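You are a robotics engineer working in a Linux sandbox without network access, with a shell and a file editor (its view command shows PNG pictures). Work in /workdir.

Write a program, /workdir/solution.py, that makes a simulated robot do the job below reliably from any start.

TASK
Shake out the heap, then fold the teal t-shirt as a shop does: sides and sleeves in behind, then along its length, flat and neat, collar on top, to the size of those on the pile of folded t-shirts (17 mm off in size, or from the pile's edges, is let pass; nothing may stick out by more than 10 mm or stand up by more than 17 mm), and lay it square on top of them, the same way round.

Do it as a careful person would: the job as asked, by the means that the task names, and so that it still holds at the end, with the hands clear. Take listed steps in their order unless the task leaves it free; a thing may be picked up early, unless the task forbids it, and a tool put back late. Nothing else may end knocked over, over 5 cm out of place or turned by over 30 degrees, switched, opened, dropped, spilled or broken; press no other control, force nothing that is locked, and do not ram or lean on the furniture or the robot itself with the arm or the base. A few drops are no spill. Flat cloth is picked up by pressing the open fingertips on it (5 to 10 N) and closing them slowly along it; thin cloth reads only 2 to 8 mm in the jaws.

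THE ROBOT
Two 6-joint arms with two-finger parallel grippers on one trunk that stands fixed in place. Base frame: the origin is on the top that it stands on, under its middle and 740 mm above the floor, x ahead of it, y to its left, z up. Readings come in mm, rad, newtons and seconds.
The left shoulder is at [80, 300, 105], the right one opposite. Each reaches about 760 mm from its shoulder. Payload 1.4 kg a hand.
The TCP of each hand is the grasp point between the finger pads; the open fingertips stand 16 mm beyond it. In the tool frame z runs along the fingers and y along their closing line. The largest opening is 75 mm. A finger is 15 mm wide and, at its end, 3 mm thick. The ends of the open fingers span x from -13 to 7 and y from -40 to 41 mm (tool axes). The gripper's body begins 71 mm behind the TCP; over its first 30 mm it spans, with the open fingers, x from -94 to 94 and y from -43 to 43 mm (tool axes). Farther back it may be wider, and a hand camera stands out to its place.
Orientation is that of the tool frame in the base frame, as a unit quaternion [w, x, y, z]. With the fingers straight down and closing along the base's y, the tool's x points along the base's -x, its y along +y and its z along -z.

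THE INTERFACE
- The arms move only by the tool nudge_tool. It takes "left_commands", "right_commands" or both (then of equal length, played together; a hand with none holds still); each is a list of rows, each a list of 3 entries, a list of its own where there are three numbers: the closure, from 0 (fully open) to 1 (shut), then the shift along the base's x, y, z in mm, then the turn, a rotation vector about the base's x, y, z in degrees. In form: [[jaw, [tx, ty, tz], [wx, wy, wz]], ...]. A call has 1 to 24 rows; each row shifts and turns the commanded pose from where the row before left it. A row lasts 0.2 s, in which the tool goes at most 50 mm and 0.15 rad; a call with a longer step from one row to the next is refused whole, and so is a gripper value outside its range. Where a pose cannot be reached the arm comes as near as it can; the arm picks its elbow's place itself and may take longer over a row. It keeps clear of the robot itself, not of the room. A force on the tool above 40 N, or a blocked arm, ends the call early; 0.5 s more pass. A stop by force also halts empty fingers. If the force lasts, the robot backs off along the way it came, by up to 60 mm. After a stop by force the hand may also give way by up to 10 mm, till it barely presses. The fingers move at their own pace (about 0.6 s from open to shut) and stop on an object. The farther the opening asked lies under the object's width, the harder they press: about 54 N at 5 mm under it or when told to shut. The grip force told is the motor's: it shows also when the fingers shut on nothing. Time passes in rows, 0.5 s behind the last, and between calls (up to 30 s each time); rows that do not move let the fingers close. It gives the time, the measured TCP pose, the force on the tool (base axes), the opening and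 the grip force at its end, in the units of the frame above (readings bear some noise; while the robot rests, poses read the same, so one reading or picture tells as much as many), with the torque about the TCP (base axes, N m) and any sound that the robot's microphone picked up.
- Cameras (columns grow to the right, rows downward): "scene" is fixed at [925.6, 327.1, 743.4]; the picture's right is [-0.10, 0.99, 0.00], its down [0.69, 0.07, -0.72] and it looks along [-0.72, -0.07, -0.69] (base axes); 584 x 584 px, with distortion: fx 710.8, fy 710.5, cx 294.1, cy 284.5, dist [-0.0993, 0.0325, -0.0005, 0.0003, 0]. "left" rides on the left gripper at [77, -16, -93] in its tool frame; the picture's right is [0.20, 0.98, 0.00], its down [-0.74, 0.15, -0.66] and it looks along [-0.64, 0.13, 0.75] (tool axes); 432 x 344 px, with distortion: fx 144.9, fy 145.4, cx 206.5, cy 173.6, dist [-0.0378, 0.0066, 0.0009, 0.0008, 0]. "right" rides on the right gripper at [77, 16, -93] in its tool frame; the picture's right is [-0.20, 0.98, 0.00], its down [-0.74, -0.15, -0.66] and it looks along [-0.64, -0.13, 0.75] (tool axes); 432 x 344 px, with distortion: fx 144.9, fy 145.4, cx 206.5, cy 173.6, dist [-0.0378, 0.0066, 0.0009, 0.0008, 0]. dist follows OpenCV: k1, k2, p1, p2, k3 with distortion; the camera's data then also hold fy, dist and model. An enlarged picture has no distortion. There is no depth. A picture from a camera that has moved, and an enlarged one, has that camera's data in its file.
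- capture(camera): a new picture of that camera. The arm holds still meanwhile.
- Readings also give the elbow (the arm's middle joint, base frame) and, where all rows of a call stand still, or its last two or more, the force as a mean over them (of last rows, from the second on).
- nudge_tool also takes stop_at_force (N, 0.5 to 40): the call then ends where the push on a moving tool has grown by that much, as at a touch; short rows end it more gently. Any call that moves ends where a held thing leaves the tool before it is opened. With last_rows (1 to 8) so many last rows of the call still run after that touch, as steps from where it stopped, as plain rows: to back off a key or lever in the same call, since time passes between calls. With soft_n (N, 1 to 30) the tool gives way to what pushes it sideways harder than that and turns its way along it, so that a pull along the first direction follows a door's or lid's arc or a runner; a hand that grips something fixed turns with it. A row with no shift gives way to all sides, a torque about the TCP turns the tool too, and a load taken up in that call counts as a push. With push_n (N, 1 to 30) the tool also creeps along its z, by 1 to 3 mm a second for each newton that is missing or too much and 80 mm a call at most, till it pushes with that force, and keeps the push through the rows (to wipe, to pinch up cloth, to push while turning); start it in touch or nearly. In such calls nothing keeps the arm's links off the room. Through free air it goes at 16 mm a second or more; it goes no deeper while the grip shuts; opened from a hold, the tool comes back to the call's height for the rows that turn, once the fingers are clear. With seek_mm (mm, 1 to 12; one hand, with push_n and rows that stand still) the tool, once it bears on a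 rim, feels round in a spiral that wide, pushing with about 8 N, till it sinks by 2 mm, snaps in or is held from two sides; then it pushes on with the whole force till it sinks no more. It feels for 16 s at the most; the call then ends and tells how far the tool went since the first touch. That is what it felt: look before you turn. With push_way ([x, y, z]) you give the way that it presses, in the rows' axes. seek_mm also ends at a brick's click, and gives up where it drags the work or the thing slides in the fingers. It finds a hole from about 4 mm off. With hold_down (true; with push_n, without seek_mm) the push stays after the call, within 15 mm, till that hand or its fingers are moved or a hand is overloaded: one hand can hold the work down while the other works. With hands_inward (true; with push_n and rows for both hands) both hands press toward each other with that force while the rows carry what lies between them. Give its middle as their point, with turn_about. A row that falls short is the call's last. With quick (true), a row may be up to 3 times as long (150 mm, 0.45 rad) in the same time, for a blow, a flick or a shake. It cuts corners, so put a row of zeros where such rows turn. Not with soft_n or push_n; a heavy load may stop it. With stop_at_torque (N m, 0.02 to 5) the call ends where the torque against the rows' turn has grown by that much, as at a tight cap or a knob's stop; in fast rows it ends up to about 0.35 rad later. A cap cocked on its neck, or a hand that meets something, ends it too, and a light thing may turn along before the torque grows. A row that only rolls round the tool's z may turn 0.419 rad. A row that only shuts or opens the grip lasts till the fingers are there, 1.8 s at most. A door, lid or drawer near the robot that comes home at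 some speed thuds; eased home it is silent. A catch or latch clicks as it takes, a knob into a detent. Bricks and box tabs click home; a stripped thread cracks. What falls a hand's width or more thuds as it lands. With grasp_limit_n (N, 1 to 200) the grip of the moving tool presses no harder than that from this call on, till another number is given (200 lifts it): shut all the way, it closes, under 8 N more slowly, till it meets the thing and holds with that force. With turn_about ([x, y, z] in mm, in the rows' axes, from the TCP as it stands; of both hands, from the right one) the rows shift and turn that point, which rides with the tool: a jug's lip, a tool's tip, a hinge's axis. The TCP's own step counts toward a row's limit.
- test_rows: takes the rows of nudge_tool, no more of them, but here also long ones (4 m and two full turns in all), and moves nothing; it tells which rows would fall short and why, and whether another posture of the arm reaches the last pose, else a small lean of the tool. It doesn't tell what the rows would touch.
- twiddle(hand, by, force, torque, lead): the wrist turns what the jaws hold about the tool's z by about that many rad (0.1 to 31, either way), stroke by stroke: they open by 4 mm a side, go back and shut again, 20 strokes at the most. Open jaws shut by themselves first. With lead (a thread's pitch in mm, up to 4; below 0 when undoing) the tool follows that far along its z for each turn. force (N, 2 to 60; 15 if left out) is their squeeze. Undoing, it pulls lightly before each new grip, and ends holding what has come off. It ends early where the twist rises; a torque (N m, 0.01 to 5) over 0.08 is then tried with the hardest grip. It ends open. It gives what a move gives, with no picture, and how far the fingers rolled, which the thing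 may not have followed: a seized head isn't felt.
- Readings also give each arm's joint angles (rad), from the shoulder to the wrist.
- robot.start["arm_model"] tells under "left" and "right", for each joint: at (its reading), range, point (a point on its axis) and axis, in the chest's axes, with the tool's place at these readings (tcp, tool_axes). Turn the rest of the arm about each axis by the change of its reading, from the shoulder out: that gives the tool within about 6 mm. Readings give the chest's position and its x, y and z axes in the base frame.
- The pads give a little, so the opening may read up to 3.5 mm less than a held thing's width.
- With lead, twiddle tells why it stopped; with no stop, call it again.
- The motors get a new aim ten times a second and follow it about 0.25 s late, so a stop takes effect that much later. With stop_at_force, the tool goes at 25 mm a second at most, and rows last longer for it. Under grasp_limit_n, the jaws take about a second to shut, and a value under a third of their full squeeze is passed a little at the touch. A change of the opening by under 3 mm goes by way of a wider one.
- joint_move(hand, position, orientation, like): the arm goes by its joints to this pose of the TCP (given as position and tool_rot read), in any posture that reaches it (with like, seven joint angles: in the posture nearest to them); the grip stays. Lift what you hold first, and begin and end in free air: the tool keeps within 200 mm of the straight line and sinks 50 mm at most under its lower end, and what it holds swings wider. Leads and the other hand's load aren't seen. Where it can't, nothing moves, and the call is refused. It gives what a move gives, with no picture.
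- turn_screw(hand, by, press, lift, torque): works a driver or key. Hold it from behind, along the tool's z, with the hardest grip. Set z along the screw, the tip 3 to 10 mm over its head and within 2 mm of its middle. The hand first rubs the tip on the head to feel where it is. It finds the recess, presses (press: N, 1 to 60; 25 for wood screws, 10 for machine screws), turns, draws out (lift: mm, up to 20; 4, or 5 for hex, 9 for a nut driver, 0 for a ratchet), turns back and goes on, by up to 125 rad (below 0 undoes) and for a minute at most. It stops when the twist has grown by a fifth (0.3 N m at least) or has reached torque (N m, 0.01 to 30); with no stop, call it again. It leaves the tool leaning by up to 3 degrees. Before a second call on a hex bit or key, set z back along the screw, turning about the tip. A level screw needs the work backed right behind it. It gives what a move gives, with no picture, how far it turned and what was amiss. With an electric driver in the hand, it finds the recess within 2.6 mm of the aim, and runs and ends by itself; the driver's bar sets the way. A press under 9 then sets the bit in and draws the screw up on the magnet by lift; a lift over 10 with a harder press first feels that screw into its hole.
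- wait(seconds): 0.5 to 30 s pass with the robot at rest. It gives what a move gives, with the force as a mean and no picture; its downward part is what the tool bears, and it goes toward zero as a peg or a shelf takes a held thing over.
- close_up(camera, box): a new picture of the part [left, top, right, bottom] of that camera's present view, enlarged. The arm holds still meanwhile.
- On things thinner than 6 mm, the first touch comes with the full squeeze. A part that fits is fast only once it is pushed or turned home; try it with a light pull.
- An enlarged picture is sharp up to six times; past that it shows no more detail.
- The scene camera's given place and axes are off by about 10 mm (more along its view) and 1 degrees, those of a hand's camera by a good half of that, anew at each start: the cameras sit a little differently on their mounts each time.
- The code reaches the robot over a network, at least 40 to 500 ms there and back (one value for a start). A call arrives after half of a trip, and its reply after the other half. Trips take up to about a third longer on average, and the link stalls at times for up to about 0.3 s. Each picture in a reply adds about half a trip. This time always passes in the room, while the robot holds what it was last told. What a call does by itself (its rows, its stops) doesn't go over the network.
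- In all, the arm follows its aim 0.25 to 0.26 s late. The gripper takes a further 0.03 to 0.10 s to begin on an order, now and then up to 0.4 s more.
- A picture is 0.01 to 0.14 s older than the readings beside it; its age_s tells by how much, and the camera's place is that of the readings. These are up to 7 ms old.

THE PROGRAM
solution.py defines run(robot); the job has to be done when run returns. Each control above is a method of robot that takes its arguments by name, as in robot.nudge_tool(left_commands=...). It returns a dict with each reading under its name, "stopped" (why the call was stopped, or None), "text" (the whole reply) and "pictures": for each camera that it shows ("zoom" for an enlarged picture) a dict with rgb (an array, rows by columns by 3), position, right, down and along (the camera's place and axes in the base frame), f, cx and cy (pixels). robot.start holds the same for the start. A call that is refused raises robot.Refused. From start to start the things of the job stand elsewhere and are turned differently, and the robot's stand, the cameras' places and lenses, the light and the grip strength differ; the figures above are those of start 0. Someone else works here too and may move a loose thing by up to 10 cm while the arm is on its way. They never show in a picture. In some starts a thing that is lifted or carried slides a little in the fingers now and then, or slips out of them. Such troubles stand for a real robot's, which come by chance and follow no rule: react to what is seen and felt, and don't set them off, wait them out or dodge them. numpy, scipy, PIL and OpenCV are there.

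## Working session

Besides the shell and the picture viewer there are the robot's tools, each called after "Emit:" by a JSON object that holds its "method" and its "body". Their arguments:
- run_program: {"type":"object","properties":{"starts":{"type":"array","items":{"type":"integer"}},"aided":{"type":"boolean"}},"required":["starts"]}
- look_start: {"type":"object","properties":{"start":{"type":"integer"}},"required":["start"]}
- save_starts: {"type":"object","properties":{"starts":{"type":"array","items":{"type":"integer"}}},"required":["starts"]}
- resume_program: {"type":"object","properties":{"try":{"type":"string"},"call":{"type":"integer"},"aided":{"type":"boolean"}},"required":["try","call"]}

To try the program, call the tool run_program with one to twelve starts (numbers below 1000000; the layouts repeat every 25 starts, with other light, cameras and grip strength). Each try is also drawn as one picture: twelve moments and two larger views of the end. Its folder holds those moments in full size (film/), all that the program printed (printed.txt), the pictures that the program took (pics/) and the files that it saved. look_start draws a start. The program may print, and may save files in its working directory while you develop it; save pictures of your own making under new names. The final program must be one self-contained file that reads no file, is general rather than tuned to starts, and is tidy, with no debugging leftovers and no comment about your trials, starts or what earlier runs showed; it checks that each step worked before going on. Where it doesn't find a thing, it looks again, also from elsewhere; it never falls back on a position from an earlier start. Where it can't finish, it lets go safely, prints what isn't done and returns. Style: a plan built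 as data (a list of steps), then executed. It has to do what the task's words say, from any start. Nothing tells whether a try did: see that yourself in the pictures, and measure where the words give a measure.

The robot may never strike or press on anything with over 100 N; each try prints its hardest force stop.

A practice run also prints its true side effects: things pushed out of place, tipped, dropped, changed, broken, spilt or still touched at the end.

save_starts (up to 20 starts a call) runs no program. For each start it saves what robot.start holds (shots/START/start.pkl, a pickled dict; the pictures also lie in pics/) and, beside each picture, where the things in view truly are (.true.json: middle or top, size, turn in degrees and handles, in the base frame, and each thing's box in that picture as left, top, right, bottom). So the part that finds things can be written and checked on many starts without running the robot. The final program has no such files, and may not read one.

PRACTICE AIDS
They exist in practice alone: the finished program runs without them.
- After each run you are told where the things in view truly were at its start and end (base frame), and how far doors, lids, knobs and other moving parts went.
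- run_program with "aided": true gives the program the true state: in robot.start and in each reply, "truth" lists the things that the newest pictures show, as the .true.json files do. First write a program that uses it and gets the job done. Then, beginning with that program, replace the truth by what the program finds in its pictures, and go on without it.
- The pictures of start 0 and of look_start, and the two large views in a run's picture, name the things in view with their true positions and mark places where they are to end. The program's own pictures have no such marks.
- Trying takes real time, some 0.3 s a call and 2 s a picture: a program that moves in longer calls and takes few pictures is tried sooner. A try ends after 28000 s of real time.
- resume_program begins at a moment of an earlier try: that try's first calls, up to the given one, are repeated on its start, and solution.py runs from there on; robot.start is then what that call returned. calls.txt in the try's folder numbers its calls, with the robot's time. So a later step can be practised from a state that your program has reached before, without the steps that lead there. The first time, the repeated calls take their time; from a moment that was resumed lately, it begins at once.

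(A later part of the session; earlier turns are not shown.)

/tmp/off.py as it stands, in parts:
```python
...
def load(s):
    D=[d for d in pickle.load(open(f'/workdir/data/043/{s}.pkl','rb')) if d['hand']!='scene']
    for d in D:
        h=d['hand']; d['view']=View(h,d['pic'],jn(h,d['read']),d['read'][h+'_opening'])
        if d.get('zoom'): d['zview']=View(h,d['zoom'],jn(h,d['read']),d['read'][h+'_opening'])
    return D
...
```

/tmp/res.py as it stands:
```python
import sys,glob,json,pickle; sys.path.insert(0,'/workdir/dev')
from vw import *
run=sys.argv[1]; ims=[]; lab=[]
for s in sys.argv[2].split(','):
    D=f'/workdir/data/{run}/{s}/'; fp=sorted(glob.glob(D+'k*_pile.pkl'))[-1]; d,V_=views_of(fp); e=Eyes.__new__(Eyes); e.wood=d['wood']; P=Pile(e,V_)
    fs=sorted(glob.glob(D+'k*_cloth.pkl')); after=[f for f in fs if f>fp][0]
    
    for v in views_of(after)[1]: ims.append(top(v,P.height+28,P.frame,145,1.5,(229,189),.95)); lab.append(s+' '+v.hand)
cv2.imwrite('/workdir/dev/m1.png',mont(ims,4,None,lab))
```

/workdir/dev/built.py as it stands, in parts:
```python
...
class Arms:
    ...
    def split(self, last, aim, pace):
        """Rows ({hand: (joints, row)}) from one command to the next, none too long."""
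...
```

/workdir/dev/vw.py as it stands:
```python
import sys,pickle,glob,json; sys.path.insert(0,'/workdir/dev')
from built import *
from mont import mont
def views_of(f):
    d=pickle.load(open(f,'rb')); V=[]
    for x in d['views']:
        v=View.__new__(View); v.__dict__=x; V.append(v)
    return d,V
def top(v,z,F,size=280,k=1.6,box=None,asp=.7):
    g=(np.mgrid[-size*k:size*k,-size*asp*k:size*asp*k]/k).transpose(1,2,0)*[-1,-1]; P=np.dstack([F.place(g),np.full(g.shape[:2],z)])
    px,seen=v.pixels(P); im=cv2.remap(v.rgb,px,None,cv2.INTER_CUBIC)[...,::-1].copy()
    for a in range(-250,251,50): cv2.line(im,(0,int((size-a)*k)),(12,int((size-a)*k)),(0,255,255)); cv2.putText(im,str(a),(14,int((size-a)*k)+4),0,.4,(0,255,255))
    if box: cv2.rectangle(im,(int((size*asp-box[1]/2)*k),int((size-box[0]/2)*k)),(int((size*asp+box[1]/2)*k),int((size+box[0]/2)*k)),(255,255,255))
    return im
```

View /workdir/dev/m1.png

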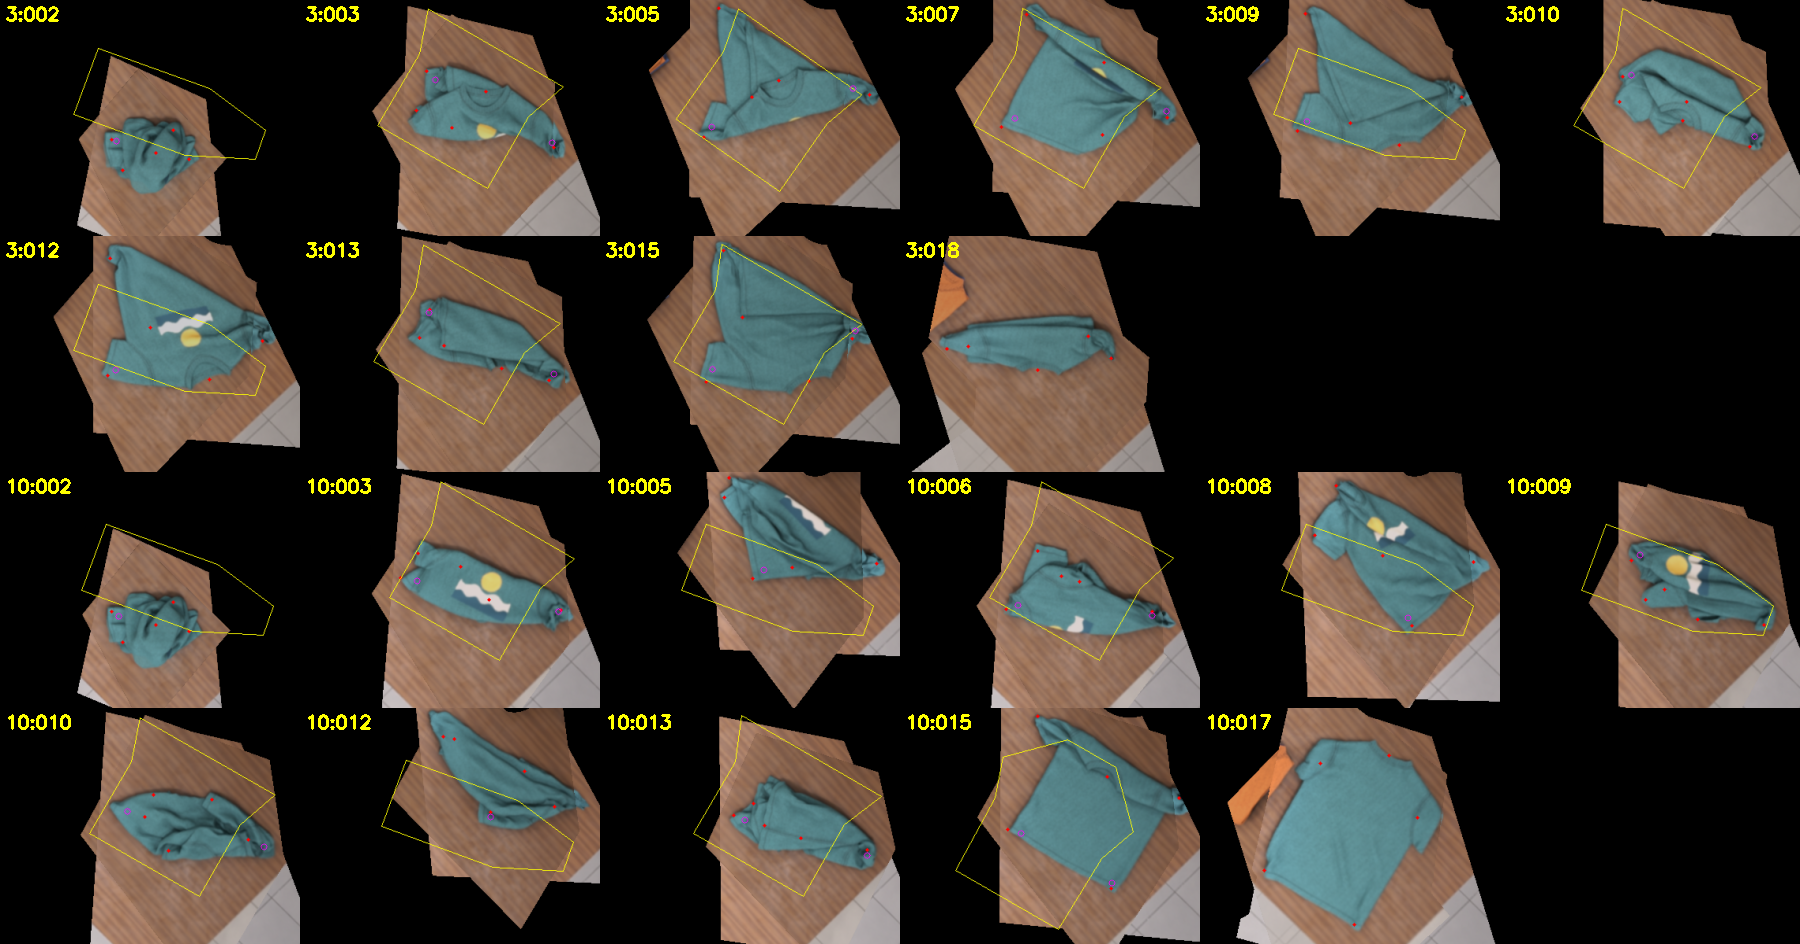

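```bash
cd /workdir/dev; ls; python - <<'E'
import pickle,glob
f=sorted(glob.glob('/workdir/data/055/11/k*_truth.pkl'))[-1]
for t in pickle.load(open(f,'rb'))['truth']: print(t)
E
cat /tmp/c4.py; for r in 050 052 053 054 055; do for d in /workdir/data/$r/*; do echo "$r $(basename $d) $(grep -m1 VARIANT $d/log.txt | tr -d "' " | cut -c8-) $(grep -m1 RESULT $d/log.txt | cut -c29-)"; done; done | grep size
```

```text
__pycache__
arm.py
bot2.py
bot3.py
bot4.py
build.py
built.py
exp_final1.py
fitcol.py
geo.py
hooks.py
jerr.py
kin.py
lg.sh
log.txt
m1.png
m2.png
manh.py
mock.py
mont.py
rect.py
replay.py
see.py
src
src_048
src_050
src_052
src_053
src_054
srect.py
survey_search.py
t1.py
tops.py
two.sh
vw.py
x_aided.py
x_final.py
x_probe.py
x_probe2.py
x_probe3.py
x_var.py
{'name': 'teal t-shirt', 'centre': [266.0, -171.0, 60.0], 'corners': [[266.0, -289.0, 76.0], [383.0, -186.0, 69.0], [245.0, -36.0, 48.0], [135.0, -142.0, 48.0]], 'top_z': 87.0, 'own_corners': [[194.0, -119.0, 57.0], [239.0, -105.0, 57.0], [199.0, -141.0, 67.0], [271.0, -126.0, 65.0]], 'lies_open': 0.26, 'neck': [181.0, -96.0, 43.0]}
{'name': 'folded orange t-shirt', 'centre': [262.0, -156.0, 31.0], 'size': [189.0, 229.0, 21.0], 'yaw': 39.0, 'tilt': 0, 'foot_top_z': [21.0, 42.0]}
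{'name': 'folded blue t-shirt', 'centre': [257.0, -147.0, 10.0], 'size': [189.0, 229.0, 21.0], 'yaw': 37.0, 'tilt': 0, 'foot_top_z': [-2.0, 22.0]}
import sys,re,glob,json; sys.path.insert(0,'/workdir/dev')
from vw import *
def edges(o,F,aa):
    a,l=F.local(o).T; out=[]
    for x in aa:
        m=np.abs(a-x)<5; out.append((l[m].max(),l[m].min()) if m.any() else (np.nan,np.nan))
    return np.array(out)
for run in sys.argv[1:]:
  rows=[]
  for d in sorted(glob.glob(f'/workdir/data/{run}/*'),key=lambda x:int(x.split('/')[-1])):
    L=open(d+'/log.txt').read(); parts=L.split('OP '); var=re.search(r'VARIANT (.*)',L); var=eval(var.group(1)) if var else {}
    for i,p in enumerate(parts):
        if p.startswith('fold it along') and 'RESULT' in p and parts[i-1].startswith('fold the second'):
            pre=parts[i-1]; m=re.findall(r'sides\? (-?\d+),(-?\d+) (-?\d+)',pre)[-1]; F=Frame((int(m[0]),int(m[1])),int(m[2]))
            ld=lambda q,j: pickle.load(open(f"{d}/k{re.findall(r'SEEN k([0-9]+)',q)[j]}_cloth.pkl",'rb'))
            c=ld(pre,-1); e=edges(c['outline'],F,[-40,-100,-160,-215,-280,-340,-400]); pr=F.local(c['print'])[1]
            k=re.findall(r'SEEN k(\d+)',p)[0]; fp=[f for f in sorted(glob.glob(d+'/k*_pile.pkl')) if f<f'{d}/k{k}'][-1]; dd,V_=views_of(fp); ey=Eyes.__new__(Eyes); ey.wood=dd['wood']; P=Pile(ey,V_)
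            c2=ld(p,0); f=edges(c2['outline'],P.frame,[65,25,-30,-85]); 
            c1=ld(parts[i-2],-1); m=re.findall(r'sides\? (-?\d+),(-?\d+) (-?\d+)',parts[i-2])[-1]; F1=Frame((int(m[0]),int(m[1])),int(m[2])); e1=edges(c1['outline'],F1,[-160])[0,0]-F1.local(c1['print'])[1]
            w=lambda e:' '.join(f'{x:3.0f}' for x in e[:,0]-e[:,1])
            print(run,d.split('/')[-1].rjust(2),[var.get(k) for k in('half','second','pull')],f'1st {e1:.0f}->{e[2,0]-pr:.0f} 2nd {pr-e[2,1]:.0f} | strip',w(e),'| final',w(f),'| L',' '.join(f'{x:3.0f}' for x in f[:,0]),'R',' '.join(f'{-x:3.0f}' for x in f[:,1]))
054 1 {half:52,first:-10,second:-13,hem:-4,crease:-6}  7,-4,-8,0 size -1,-4 bulges 10,4,3 hump 16.0 pile 217 178 31.5
054 12 {half:61,first:-10,second:-21,hem:-4,crease:-6}  -4,11,5,-8 size 1,3 bulges 21,5,3 hump 16.0 pile 216 175 31.5
054 17 {half:61,first:-10,second:-13,hem:-4,crease:-6}  7,34,-7,11 size 0,45 bulges 16,14,9 hump 12.0 pile 214 173 31.5
054 20 {half:52,first:-10,second:-21,hem:-4,crease:-6}  -2,-6,5,10 size 3,4 bulges 8,16,5 hump 10.0 pile 219 177 31.5
054 21 {half:61,first:-10,second:-21,hem:-4,crease:-6}  1,7,3,8 size 4,15 bulges 14,8,2 hump 4.0 pile 219 177 31.5
054 5 {half:52,first:-10,second:-21,hem:-4,crease:-6}  -3,-12,1,-14 size -2,-26 bulges 5,4,3 hump 14.0 pile 217 176 31.5
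054 6 {half:61,first:-10,second:-21,hem:-4,crease:-6}  -1,5,1,-4 size 0,2 bulges 13,6,2 hump 10.0 pile 216 180 31.5
054 7 {half:52,first:-10,second:-13,hem:-4,crease:-6}  -3,-9,-3,1 size -6,-8 bulges 9,12,4 hump 10.0 pile 220 177 31.5
054 8 {half:61,first:-10,second:-13,hem:-4,crease:-6}  17,-13,4,-2 size 21,-15 bulges 3,4,5 hump 12.0 pile 209 175 31.5
055 0 {half:51,first:-6,second:-6,hem:-6,crease:-6,pull:0}  6,14,0,2 size 6,15 bulges 12,6,7 hump 8.0 pile 217 176 31.5
055 11 {half:51,first:-6,second:-6,hem:-6,crease:-6,pull:7}  -1,-13,4,5 size 4,-8 bulges 4,10,2 hump 12.0 pile 217 175 31.5
055 13 {half:45,first:-6,second:-6,hem:-6,crease:-6,pull:7}  1,-14,0,-5 size 0,-19 bulges 7,6,5 hump 6.0 pile 213 175 31.5
055 15 {half:51,first:-6,second:-6,hem:-6,crease:-6,pull:0}  6,19,-5,-6 size 1,13 bulges 17,4,5 hump 8.0 pile 218 176 31.5
055 16 {half:45,first:-6,second:-6,hem:-6,crease:-6,pull:0}  3,-16,-3,-2 size 0,-19 bulges 4,8,2 hump 10.0 pile 218 175 31.5
055 19 {half:51,first:-6,second:-6,hem:-6,crease:-6,pull:7}  -7,6,-3,-5 size -10,1 bulges 23,6,4 hump 12.0 pile 217 177 31.5
055 2 {half:45,first:-6,second:-6,hem:-6,crease:-6,pull:0}  8,-12,1,8 size 10,-4 bulges 4,11,9 hump 6.0 pile 209 172 31.5
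055 22 {half:45,first:-6,second:-6,hem:-6,crease:-6,pull:7}  10,-4,4,12 size 14,8 bulges 11,7,15 hump 8.0 pile 218 176 31.5
055 4 {half:45,first:-6,second:-6,hem:-6,crease:-6,pull:7}  6,2,1,20 size 7,22 bulges 16,18,7 hump 8.0 pile 215 175 31.5
055 5 {half:51,first:-6,second:-6,hem:-6,crease:-6,pull:0}  0,-1,-3,13 size -3,12 bulges 6,15,3 hump 8.0 pile 217 176 31.5
```

```bash
cd /workdir/dev; python /tmp/c4.py 050 052 053 054 055 2>&1 | cut -c1-200; diff <(sed -n '/def fold_second_side/,/def recover/p' src_053/g_job.py) <(sed -n '/def fold_second_side/,/def recover/p' src/g_job.py); grep -h -m1 VARIANT /workdir/data/053/*/log.txt | sort | uniq -c
```

```text
050  5 [48, None, None] 1st 87->92 2nd 89 | strip 176 184 180 181 182 180 192 | final 193 201 199 172 | L  93  96  92  86 R 100 105 107  86
050  9 [48, None, None] 1st 80->81 2nd 83 | strip 152 164 164 167 174 181 181 | final 189 184 173 163 | L 100  94  86  80 R  89  89  87  82
050 15 [60, None, None] 1st 95->95 2nd 92 | strip 191 197 187 187 189 189 190 | final 201 218 209 189 | L 108 105 102  96 R  93 113 107  93
Traceback (most recent call last):
  File "/tmp/c4.py", line 17, in <module>
    k=re.findall(r'SEEN k(\d+)',p)[0]; fp=[f for f in sorted(glob.glob(d+'/k*_pile.pkl')) if f<f'{d}/k{k}'][-1]; dd,V_=views_of(fp); ey=Eyes.__new__(Eyes); ey.wood=dd['wood']; P=Pile(ey,V_)
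                                          ~~~~~~~~~~~~~~~~~~~~~~~~~~~~~~~~~~~~~~~~~~~~~~~~~~~~~~~~~~~~~~~~~^^^^
IndexError: list index out of range
5,9c5,10
<         for hand, stretch, half in ((collar_hand, 7, self.creases()[collar_hand]), (hem_hand, -7, self.creases()[hem_hand])):
<             crease, rise = Frame(*grips[hand]), 2 * half - 14
<             peak = (rise - 12, rise + V['higher']) if hand == collar_hand else (rise - 12, rise)
<             lift[hand], lay[hand] = ([crease(stretch, self.side * inward, up) for inward, up in way]
<                                      for way in ([(20, 35), (80, 115), peak], [(rise, rise), (25, 32), (0, 8)]))
---
>         collar, hem = self.crease(1) + self.crease(-1)
>         ways = {collar_hand: (7, [(collar - 10, 175), (collar + 18, 150), (48, 35)]),      # high, so that the sleeve hangs free
>                 hem_hand: (-7, [(hem - 20, 148), (hem - 5, 100), (68, 35)])}
>         for hand, (stretch, over) in ways.items():
>             way = [Frame(*grips[hand])(stretch, self.side * inward, up) for inward, up in [(20, 35), (75, 118), *over, (-V['pull'], 8)]]
>             lift[hand], lay[hand] = way[:3], way[3:]
38a40
>         return pile.frame, 0
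      1 VARIANT {'half': 32, 'higher': 36, 'collar': -6, 'hem': -4, 'crease': -6}
      1 VARIANT {'half': 32, 'higher': 36, 'collar': -9, 'hem': -4, 'crease': -6}
      1 VARIANT {'half': 32, 'higher': 4, 'collar': -6, 'hem': -4, 'crease': -6}
      1 VARIANT {'half': 32, 'higher': 4, 'collar': -9, 'hem': -4, 'crease': -6}
      1 VARIANT {'half': 38, 'higher': 36, 'collar': -6, 'hem': -4, 'crease': -6}
      1 VARIANT {'half': 38, 'higher': 36, 'collar': -9, 'hem': -4, 'crease': -6}
      1 VARIANT {'half': 38, 'higher': 4, 'collar': -6, 'hem': -4, 'crease': -6}
      1 VARIANT {'half': 38, 'higher': 4, 'collar': -9, 'hem': -4, 'crease': -6}
      1 VARIANT {'half': 44, 'higher': 36, 'collar': -6, 'hem': -4, 'crease': -6}
      1 VARIANT {'half': 44, 'higher': 36, 'collar': -9, 'hem': -4, 'crease': -6}
      1 VARIANT {'half': 44, 'higher': 4, 'collar': -6, 'hem': -4, 'crease': -6}
      1 VARIANT {'half': 44, 'higher': 4, 'collar': -9, 'hem': -4, 'crease': -6}
```

```bash
cd /workdir/dev; sed -i "s/if p.startswith('fold it along') and 'RESULT' in p/if p.startswith('fold it along') and 'SEEN' in p and glob.glob(d+'\/k*_pile.pkl')/; s/for k in('half','second','pull')/for k in('half','higher','collar','second')/" /tmp/c4.py; python /tmp/c4.py 052 053 054 055 2>&1 | sed 's/None/-/g' | cut -c1-200; python /tmp/res.py 053 1,6,7,8,12,17,20,21
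```

```text
052  1 [58, -, -10, -] 1st 82->92 2nd 79 | strip 160 171 172 174 177 177 178 | final 214 216 192 177 | L 107 104  95  89 R 108 112  97  88
052  3 [58, -, -10, -] 1st 81->90 2nd 73 | strip 150 160 163 167 168 171 171 | final 198 197 179 166 | L  93  97  88  83 R 105 100  90  83
052  6 [58, -, -7, -] 1st 88->94 2nd 86 | strip 173 181 180 178 178 177 175 | final 200 205 192 177 | L  97  97  93  89 R 103 108  99  88
052  7 [58, -, -10, -] 1st 70->73 2nd 88 | strip 163 176 162 163 164 167 170 | final 209 207 178 160 | L  98  95  86  81 R 110 112  92  79
052  8 [58, -, -10, -] 1st 78->84 2nd 82 | strip 164 165 165 163 161 164 164 | final 208 205 184 170 | L  94  95  89  88 R 114 110  95  82
052 17 [66, -, -10, -] 1st 83->93 2nd 83 | strip 162 172 176 178 179 183 189 | final 216 213 197 184 | L  97  97  91  91 R 119 116 106  93
052 20 [66, -, -10, -] 1st 86->91 2nd 76 | strip 156 164 167 170 174 173 175 | final 180 201 183 164 | L 103 102  94  87 R  76  99  89  77
052 21 [66, -, -7, -] 1st 84->91 2nd 85 | strip 166 178 177 178 180 180 207 | final 217 217 189 173 | L 105 105  94  88 R 112 111  94  85
052 24 [66, -, -7, -] 1st 192->89 2nd 78 | strip 151 163 167 170 171 174 174 | final 206 211 201 171 | L 123 141 143 122 R  83  70  58  49
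053  1 [38, 4, -9, -] 1st 79->86 2nd 88 | strip 159 172 173 177 177 176 176 | final 170 191 183 176 | L  83 101  94  85 R  87  90  88  91
053  6 [38, 36, -9, -] 1st 77->86 2nd 79 | strip 159 163 166 169 172 171 166 | final 199 192 174 162 | L  89  90  88  86 R 109 101  87  76
053  7 [44, 36, -9, -] 1st 79->75 2nd 81 | strip 149 159 156 153 163 167 164 | final 173 177 168 154 | L  87  89  87  86 R  86  88  81  68
053  8 [32, 4, -6, -] 1st 78->84 2nd 86 | strip 163 168 170 171 173 175 184 | final 190 197 175 167 | L  84  85  83  85 R 105 111  92  82
053 12 [44, 4, -6, -] 1st 93->101 2nd 74 | strip 166 176 174 174 169 167 167 | final 202 196 179 172 | L  90  90  83  87 R 112 106  96  85
053 17 [32, 36, -6, -] 1st 87->95 2nd 79 | strip 161 172 174 175 178 183 189 | final 190 195 181 172 | L  86  90  88  87 R 104 104  94  86
053 20 [38, 36, -6, -] 1st 88->96 2nd 80 | strip 165 178 177 175 173 170 165 | final 191 196 181 173 | L  86  92  88  87 R 105 104  93  86
053 21 [44, 36, -6, -] 1st 86->97 2nd 79 | strip 161 172 176 177 179 180 170 | final 188 194 183 177 | L  88  95  91  91 R 101  99  92  86
054  1 [52, -, -, -13] 1st 84->83 2nd 78 | strip 156 159 161 163 164 163 167 | final 180 182 169 156 | L  89  95  89  80 R  91  87  79  76
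054  5 [52, -, -, -21] 1st 87->84 2nd 62 | strip 135 140 146 152 154 160 163 | final 159 159 153 150 | L  80  77  76  77 R  79  82  76  73
054  6 [61, -, -, -21] 1st 83->85 2nd 68 | strip 151 154 153 152 159 161 163 | final 192 188 170 154 | L  92  91  86  81 R 100  97  85  72
054  7 [52, -, -, -13] 1st 72->75 2nd 74 | strip 144 144 148 151 157 163 168 | final 179 177 156 146 | L  94  92  83  77 R  85  86  74  69
054  8 [61, -, -, -13] 1st 84->67 2nd 73 | strip 146 144 140 141 150 164 166 | final 153 167 174 178 | L -132 -123 -121 -116 R 285 290 295 294
054 12 [61, -, -, -21] 1st 93->97 2nd 55 | strip 143 150 152 157 160 162 167 | final 183 177 163 153 | L  81  83  81  79 R 102  94  82  75
054 17 [61, -, -, -13] 1st 98->105 2nd 63 | strip 166 170 169 175 180 191 210 | final 217 225 197 174 | L 103  99  89  83 R 114 127 109  91
054 20 [52, -, -, -21] 1st 89->95 2nd 64 | strip 150 160 159 160 160 156 156 | final 193 190 166 156 | L 105 104  88  77 R  88  86  78  78
054 21 [61, -, -, -21] 1st 80->83 2nd 75 | strip 145 156 158 162 167 172 175 | final 187 201 177 159 | L 101 101  91  86 R  86 100  86  73
055  0 [51, -, -, -6] 1st 88->85 2nd 73 | strip 151 156 157 158 159 164 169 | final 198 199 182 162 | L  93  95  88  79 R 105 105  94  83
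055  2 [45, -, -, -6] 1st 77->74 2nd 79 | strip 147 156 153 154 157 157 159 | final 171 177 163 148 | L  95  99  87  71 R  76  79  76  77
055  4 [45, -, -, -6] 1st 79->68 2nd 84 | strip 155 155 152 152 148 150 155 | final 208 200 173 155 | L 113 113  93  77 R  95  88  79  78
055  5 [51, -, -, -6] 1st 81->77 2nd 82 | strip 157 157 158 163 165 165 168 | final 195 195 174 160 | L 104 102  88  78 R  92  92  86  83
055 11 [51, -, -, -6] 1st 87->80 2nd 72 | strip 140 147 152 156 159 163 164 | final 172 178 165 158 | L  96  97  89  82 R  76  80  76  76
055 13 [45, -, -, -6] 1st 88->83 2nd 71 | strip 156 156 154 154 154 156 158 | final 165 165 154 148 | L  88  87  82  78 R  77  77  72  71
055 15 [51, -, -, -6] 1st 83->78 2nd 83 | strip 157 160 161 164 166 166 175 | final 198 196 176 161 | L  87  86  84  82 R 110 110  91  79
055 16 [45, -, -, -6] 1st 87->75 2nd 75 | strip 148 151 150 150 147 148 150 | final 168 165 156 144 | L  91  89  83  72 R  77  76  74  72
055 19 [51, -, -, -6] 1st 87->86 2nd 74 | strip 156 158 160 163 163 163 160 | final 189 180 160 150 | L  88  87  82  77 R 101  94  78  73
055 22 [45, -, -, -6] 1st 92->92 2nd 74 | strip 166 170 166 167 170 167 166 | final 194 188 173 158 | L 104 104  96  82 R  90  84  77  76
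```

View /workdir/dev/m1.png

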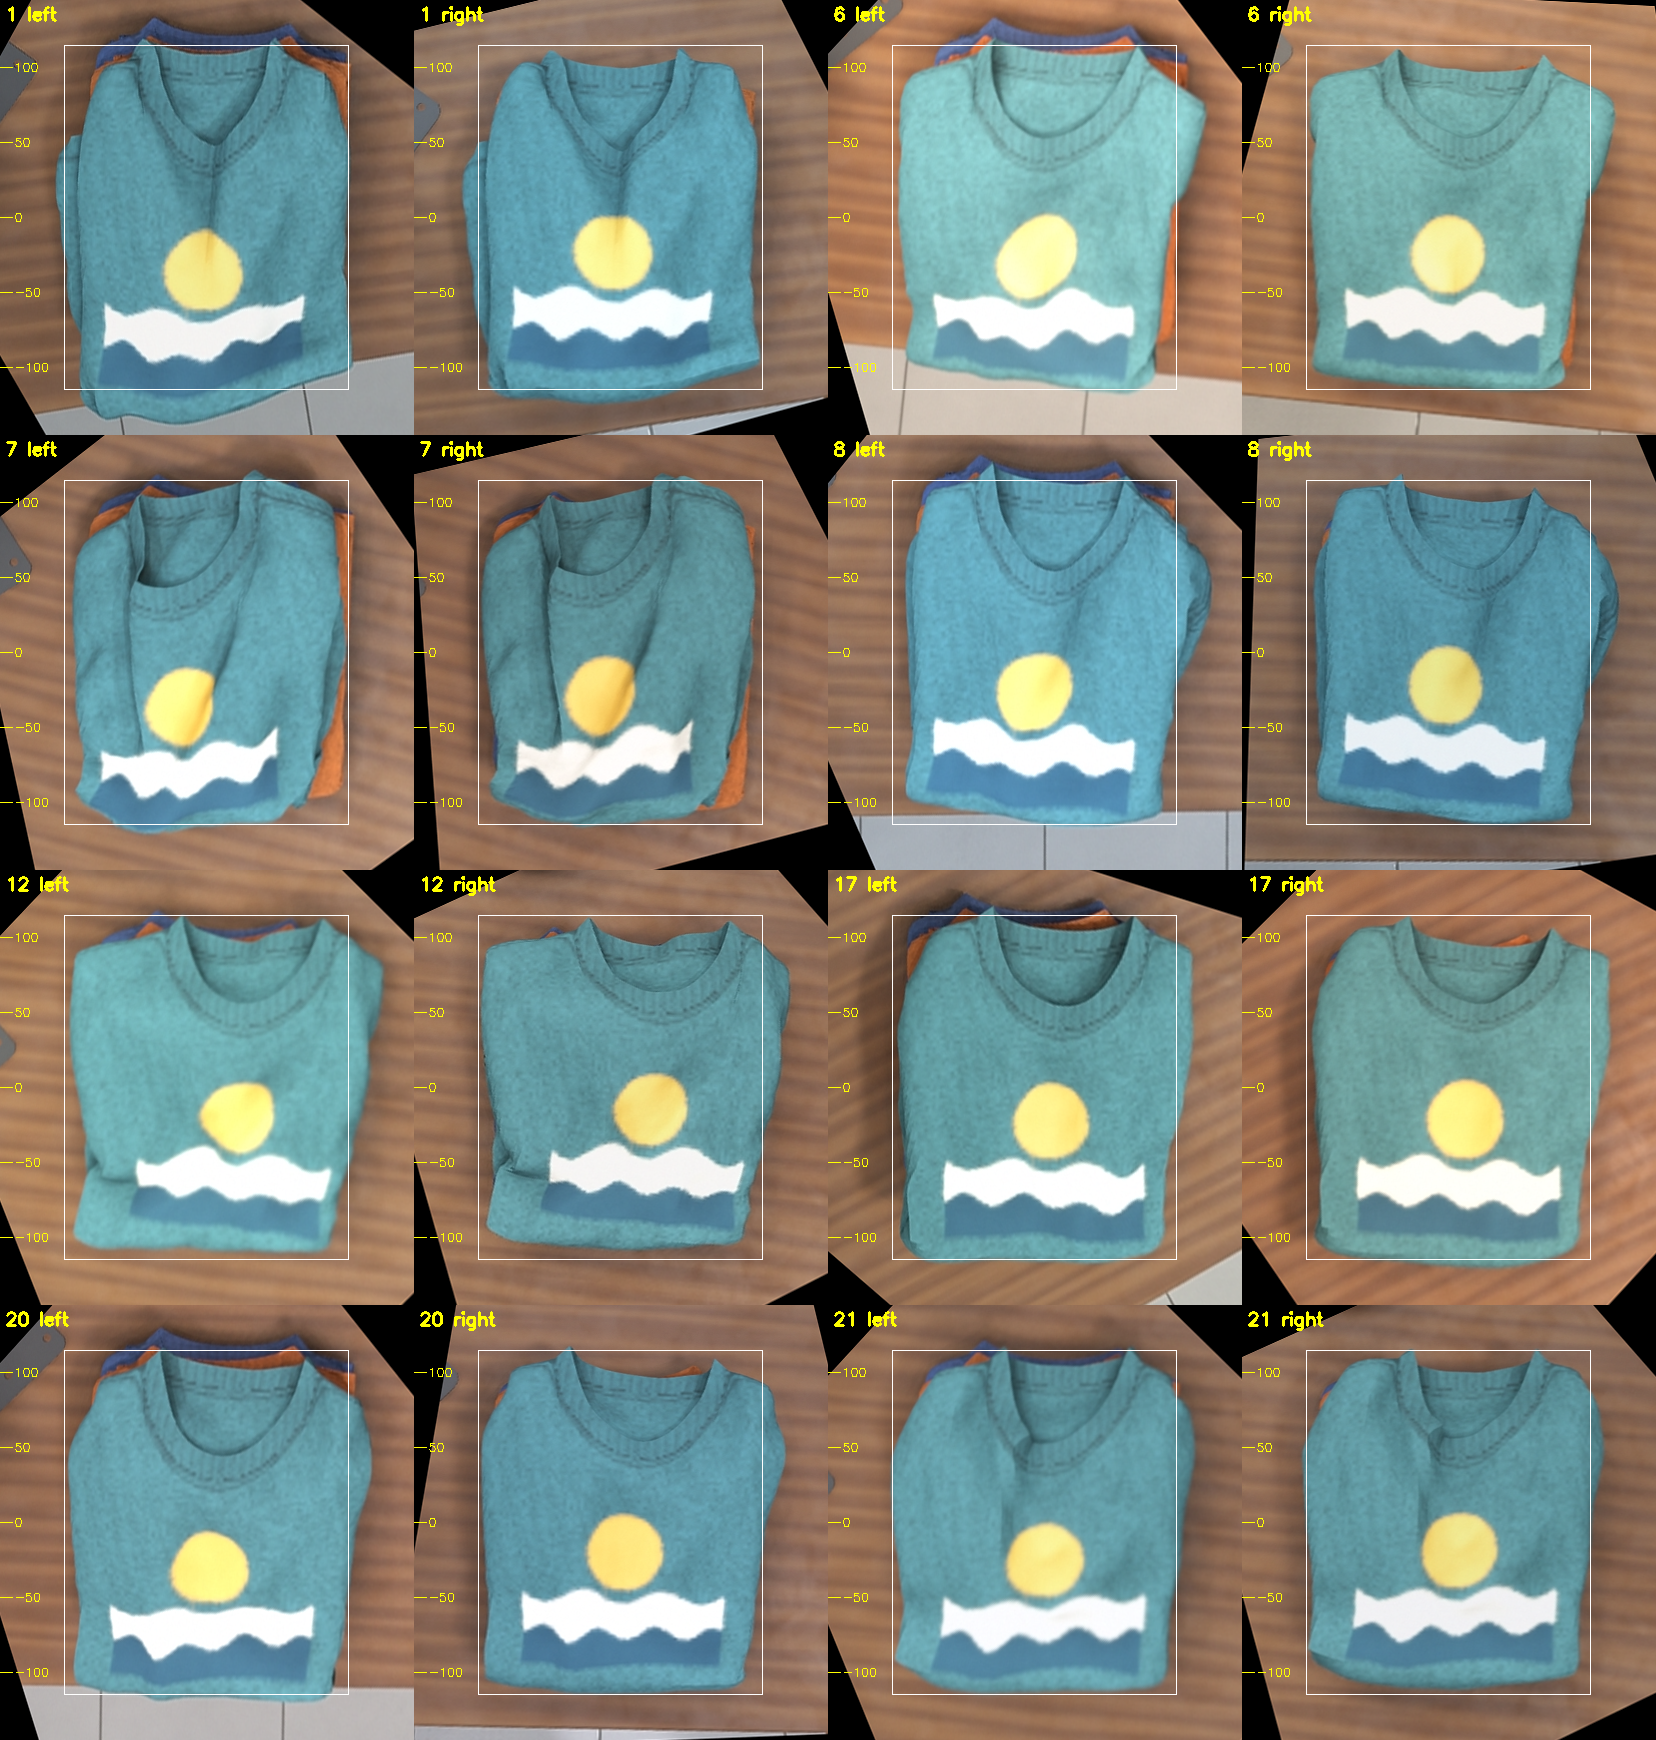

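```bash
cd /workdir/dev; awk '/OP fold it along/{f=1} f' /workdir/data/055/19/log.txt | head -30 | cut -c1-200; grep -m1 " pile " /workdir/data/055/19/log.txt; ls /workdir/data/055/19 /workdir/runs | head -80 | tr '\n' ' '; for s in 0 2 4 5 11 13 15 16 19 22; do awk '/OP fold it along/{f=1} f&&/stance/{print; exit}' /workdir/data/055/$s/log.txt; done; for s in 1 6 7 8 12 17 20 21; do awk '/OP fold it along/{f=1} f&&/stance/{print; exit}' /workdir/data/053/$s/log.txt; done; grep -l "has moved" /workdir/data/*/*/log.txt
```

```text
OP fold it along its length onto the pile min 23
  overlook.travel t=301.8 r10 | l 245,59,413 e -6,0,4 F 1,1,-1 op 0.1 | r 361,-224,407 e 4,-1,-2 F 0,0,-2 op 0.1 gap 229  
  stance 112 ['l yaw 50 tilt -34 lean 0', 'r yaw 46 tilt 22 lean -0']
  pinch.travel t=312.4 r17 | l 425,106,193 e -11,20,61 F -3,0,-2 op 75.2 | r 350,-49,166 e 20,-29,33 F 1,0,2 op 74.4 gap 39  
  pinch.travel t=314.0 r3 | l 434,88,131 e -2,2,0 F -4,1,-2 op 75.2 | r 329,-21,133 e -1,0,0 F 0,0,1 op 74.4 gap 43  
  fold_onto_pile.pinch t=316.4 r4 | l 421,71,31 e 2,2,-4 F -4,1,0 op 75.2 | r 342,-5,33 e -5,-2,-2 F 0,0,1 op 74.4 gap 33  
  pinch.press t=318.7 r12 | l 422,71,3 e 3,1,-2 F 1,0,11 op 75.1 | r 343,-7,-1 e -4,-4,-5 F -1,-2,8 op 74.4 gap 33  
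  pinch.shut t=321.9 r54 | l 399,45,5 e 9,10,-4 F -2,3,7 op 7.3 | r 362,17,15 e -15,-17,12 F 0,-9,36 op 6.8 gap 32  
  pinch.shut t=322.9 r22 | l 399,45,6 e 8,9,-4 F -2,3,7 op 7.3 | r 362,17,16 e -16,-17,12 F 0,-7,36 op 6.8 gap 33  
  carry.carry t=328.8 r89 | l 415,67,235 e -5,-3,-42 F 0,-2,-2 op 7.5 | r 349,-4,238 e 4,1,-39 F 0,0,-4 op 6.6 gap 72  
  carry.carry t=330.0 r11 | l 412,67,276 e -9,-3,0 F 0,0,-2 op 7.5 | r 347,-3,274 e 2,2,-2 F 1,1,-2 op 6.6 gap 63  
     [[[363,-8,98],[419,26,97],[344,32,150],[419,49,160]],[345,49,88],[[379,-49,111],[465,48,105],[384,118,102],[283,3,107]]] 0.11 306.0
  carry.carry t=334.7 r45 | l 175,-70,272 e 2,0,-2 F -1,1,-2 op 6.9 | r 120,-154,274 e 1,-2,1 F 1,1,-3 op 6.5 gap 59  
     gl013 [[[120,-148,90],[161,-106,87],[107,-118,142],[171,-89,151]],[109,-103,85]] 0.1 306.0
  carry.carry t=341.3 r79 | l 323,-166,93 e -29,17,24 F -5,3,-1 op 6.9 | r 269,-258,91 e -26,15,22 F -2,2,-2 op 6.5 gap 73  
  carry.carry t=343.2 r30 | l 354,-187,66 e 2,-3,-3 F -1,0,0 op 7.2 | r 295,-274,67 e 0,-1,-2 F -1,1,-1 op 6.5 gap 81  
    ['l yaw 61 tilt -38 lean 4', 'r yaw 76 tilt 49 lean 19']
     gl014 [[[153,-179,56],[217,-117,55],[205,-167,73],[256,-141,63]],[179,-128,43]] 0.23 100.0
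  release.grip t=344.8 r22 | l 357,-188,65 e 5,-4,-5 F -2,2,0 op 36.9 | r 294,-274,68 e -1,0,-2 F -2,1,0 op 37.5 gap 82  
  fold_onto_pile.release t=347.1 r36 | l 391,-209,152 e 1,-1,-6 F 3,-2,1 op 36.9 | r 332,-298,158 e -1,-1,0 F -1,0,0 op 37.5 gap 96  
  overlook.travel t=353.1 r10 | l 281,15,395 e 29,-45,-14 F 1,0,3 op 0.0 | r 350,-221,364 e 5,-1,-6 F -1,-1,-1 op 0.0 gap 166  
  overlook.travel t=354.7 r2 | l 249,59,410 e -2,0,1 F 0,0,2 op 0.0 | r 353,-220,412 e -4,1,3 F -1,0,-1 op 0.0 gap 222  
SEEN k015 area 34604 mid 258,-186 print 302,-209 ('[[[153,-179,55],[216,-117,54],[205,-167,72],[256,-140,63]],[179,-127,43]]', 0.25, 84.0)
RESULT back,right,front,left -7,6,-3,-5 size -10,1 bulges 23,6,4 hump 12.0 pile 217 177 31.5
     [[[153,-179,55],[216,-117,54],[205,-167,72],[256,-140,63]],[179,-127,43],[[301,-306,60],[383,-180,35],[242,-54,38],[135,-198,71]]] 0.25 84.0
FAULTS ['a part sticks out']
  sides? 172,-123 145 7,4,1,-2,-6,-11,-30,-57,-86,-115,-144,6,2,-5,-8,-10,-19,-45,-73,-101,-129,-158,-3,0,-2,1,-1,-1 -216,1 -156,-4
  sides? 172,-123 146 9,5,2,0,-2,-9,-30,-58,-87,-117,-145,-2,1,0,0,-1,-1 -215,2 -155,0
OP string the heap out min 31
  place 460,400 70 cost 1
Tue Dec 22 21:56:28 2026 pile 264,-187,0 148 216 173 31.5
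/workdir/data/055/19: calls.txt gl004.jpg gl006.jpg gl008.jpg gl010.jpg gl013.jpg gl014.jpg gl018.jpg gl021.jpg k001_survey.pkl k002_cloth.pkl k003_cloth.pkl k004_glance.pkl k005_cloth.pkl k006_glance.pkl k007_cloth.pkl k008_glance.pkl k009_cloth.pkl k010_glance.pkl k011_cloth.pkl k012_pile.pkl k013_glance.pkl k014_glance.pkl k015_cloth.pkl k016_truth.pkl k017_cloth.pkl k018_glance.pkl k019_cloth.pkl k020_cloth.pkl k021_glance.pkl k022_cloth.pkl log.txt top002.png top003.png top005.png top007.png top009.png top011.png top012.png top015.png top016.png top017.png top019.png top020.png top022.png  /workdir/runs: 004_start8 005_start8 006_start1 006_start12 006_start24 006_start8 007_start8 008_start8 009_start8 010_start8 011_start8 012_start8 013_start8 014_start8 015_start8 016_start12 016_start8 017_start12 017_start8 018_start8 019_start8 020_start8 021_start8 022_start8 023_start8 024_start8 025_start8 026_start8 027_start8 028_start8 029_start8 030_start8   stance 160 ['l yaw 54 tilt -33 lean 0', 'r yaw 38 tilt 22 lean -0']
  stance 157 ['l yaw 51 tilt -36 lean 0', 'r yaw 46 tilt 23 lean -0']
  stance 136 ['l yaw 54 tilt -36 lean 0', 'r yaw 49 tilt 23 lean -0']
  stance 62 ['l yaw 50 tilt -34 lean 0', 'r yaw 46 tilt 22 lean -0']
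  stance 85 ['l yaw 51 tilt -33 lean 0', 'r yaw 43 tilt 22 lean -0']
  stance 136 ['l yaw 51 tilt -36 lean 0', 'r yaw 47 tilt 23 lean -0']
  stance 137 ['l yaw 52 tilt -33 lean 0', 'r yaw 40 tilt 22 lean -0']
  stance 129 ['l yaw 52 tilt -36 lean 0', 'r yaw 46 tilt 23 lean -0']
  stance 112 ['l yaw 50 tilt -34 lean 0', 'r yaw 46 tilt 22 lean -0']
  stance 143 ['l yaw 52 tilt -36 lean 0', 'r yaw 48 tilt 23 lean -0']
  stance 296 ['l yaw 49 tilt -39 lean 0', 'r yaw 44 tilt 25 lean -0']
  stance 272 ['l yaw 50 tilt -39 lean 0', 'r yaw 49 tilt 25 lean -0']
  stance 135 ['l yaw 48 tilt -37 lean 0', 'r yaw 47 tilt 24 lean -0']
  stance 489 ['l yaw 52 tilt -41 lean 1', 'r yaw 47 tilt 26 lean -0']
  stance 168 ['l yaw 50 tilt -36 lean 0', 'r yaw 44 tilt 24 lean -0']
  stance 695 ['l yaw 53 tilt -40 lean 1', 'r yaw 40 tilt 26 lean -0']
  stance 329 ['l yaw 51 tilt -39 lean 0', 'r yaw 48 tilt 25 lean -0']
  stance 334 ['l yaw 52 tilt -36 lean 0', 'r yaw 40 tilt 24 lean -0']
```

```bash
cd /workdir/dev; python - <<'E'
import cv2,numpy as np,pickle,glob
D='/workdir/data/055/19/'
ims=[cv2.imread(D+f) for f in('gl010.jpg','gl013.jpg','gl014.jpg')]
cv2.imwrite('m1.png',np.hstack(ims))
for f in sorted(glob.glob('/workdir/data/05[45]/*/k*_truth.pkl')):
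    t=pickle.load(open(f,'rb'))['truth']; d=f.rsplit('/',1)[0]; s=d.split('/')[-1]
    import json,re
    j=glob.glob(f'/workdir/shots/{s}/pics/*scene*.true.json')
    T=json.load(open(j[0])); T=T if isinstance(T,list) else T.get('things',T)
    g=lambda t,n:next(([round(v) for v in x['centre'][:2]]+[round(x['yaw'])] for x in t if n in x['name']),None)
    print(f[14:20],g(T,'orange'),g(t,'orange'),'|',g(T,'blue'),g(t,'blue'))
E
grep -n "" /workdir/data/055/19/calls.txt | sed -n '95,125p' | cut -c1-150
```

```text
054/1/ [254, -185, 35] [254, -185, 35] | [249, -176, 33] [249, -176, 33]
054/12 [208, -90, 48] [208, -90, 48] | [195, -86, 46] [195, -86, 46]
054/17 [242, -122, 15] [242, -122, 15] | [233, -118, 12] [233, -118, 12]
054/20 [255, -186, 45] [255, -186, 45] | [246, -181, 42] [246, -181, 42]
054/21 [211, -88, 47] [211, -88, 47] | [201, -84, 44] [201, -84, 44]
054/5/ [270, -171, 56] [270, -171, 56] | [253, -172, 53] [253, -172, 53]
054/6/ [267, -187, 50] [267, -187, 50] | [253, -184, 47] [253, -184, 47]
054/7/ [211, -103, 57] [211, -103, 57] | [195, -104, 54] [195, -104, 54]
054/8/ [278, -161, 44] [278, -161, 44] | [270, -155, 42] [270, -155, 42]
055/0/ [248, -123, 37] [248, -123, 37] | [244, -114, 34] [244, -114, 34]
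055/11 [262, -156, 39] [262, -156, 39] | [257, -147, 37] [257, -147, 37]
055/13 [253, -120, 73] [253, -120, 73] | [245, -119, 71] [245, -119, 71]
055/15 [222, -110, 21] [222, -110, 21] | [212, -107, 19] [212, -107, 19]
055/16 [219, -107, 38] [219, -107, 38] | [215, -98, 36] [215, -98, 36]
055/19 [258, -188, 56] [196, -188, 26] | [242, -189, 53] [228, -189, 39]
055/2/ [259, -157, 23] [259, -157, 23] | [250, -153, 20] [250, -153, 20]
055/22 [245, -135, 32] [245, -135, 32] | [239, -127, 29] [239, -127, 29]
055/4/ [257, -171, 60] [257, -171, 60] | [242, -173, 58] [242, -173, 58]
055/5/ [270, -171, 56] [271, -177, 54] | [253, -172, 53] [254, -173, 53]
95:95 203.0 s nudge_tool
96:96 203.3 s capture
97:97 203.6 s capture
98:98 204.2 s close_up
99:99 204.6 s close_up
100:100 205.1 s capture
101:101 216.5 s nudge_tool
102:102 220.7 s nudge_tool
103:103 220.9 s capture
104:104 221.3 s capture
105:105 223.2 s nudge_tool
106:106 225.9 s nudge_tool
107:107 227.7 s nudge_tool
108:108 228.6 s nudge_tool
109:109 233.3 s nudge_tool
110:110 233.6 s capture
111:111 239.4 s nudge_tool
112:112 240.6 s nudge_tool
113:113 242.0 s nudge_tool
114:114 247.7 s nudge_tool
115:115 251.0 s nudge_tool
116:116 251.3 s capture
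117:117 251.7 s capture
118:118 252.2 s close_up
119:119 252.6 s close_up
120:120 253.2 s capture
121:121 261.8 s nudge_tool
122:122 266.2 s nudge_tool
123:123 266.4 s capture
124:124 266.8 s capture
125:125 268.7 s nudge_tool
```

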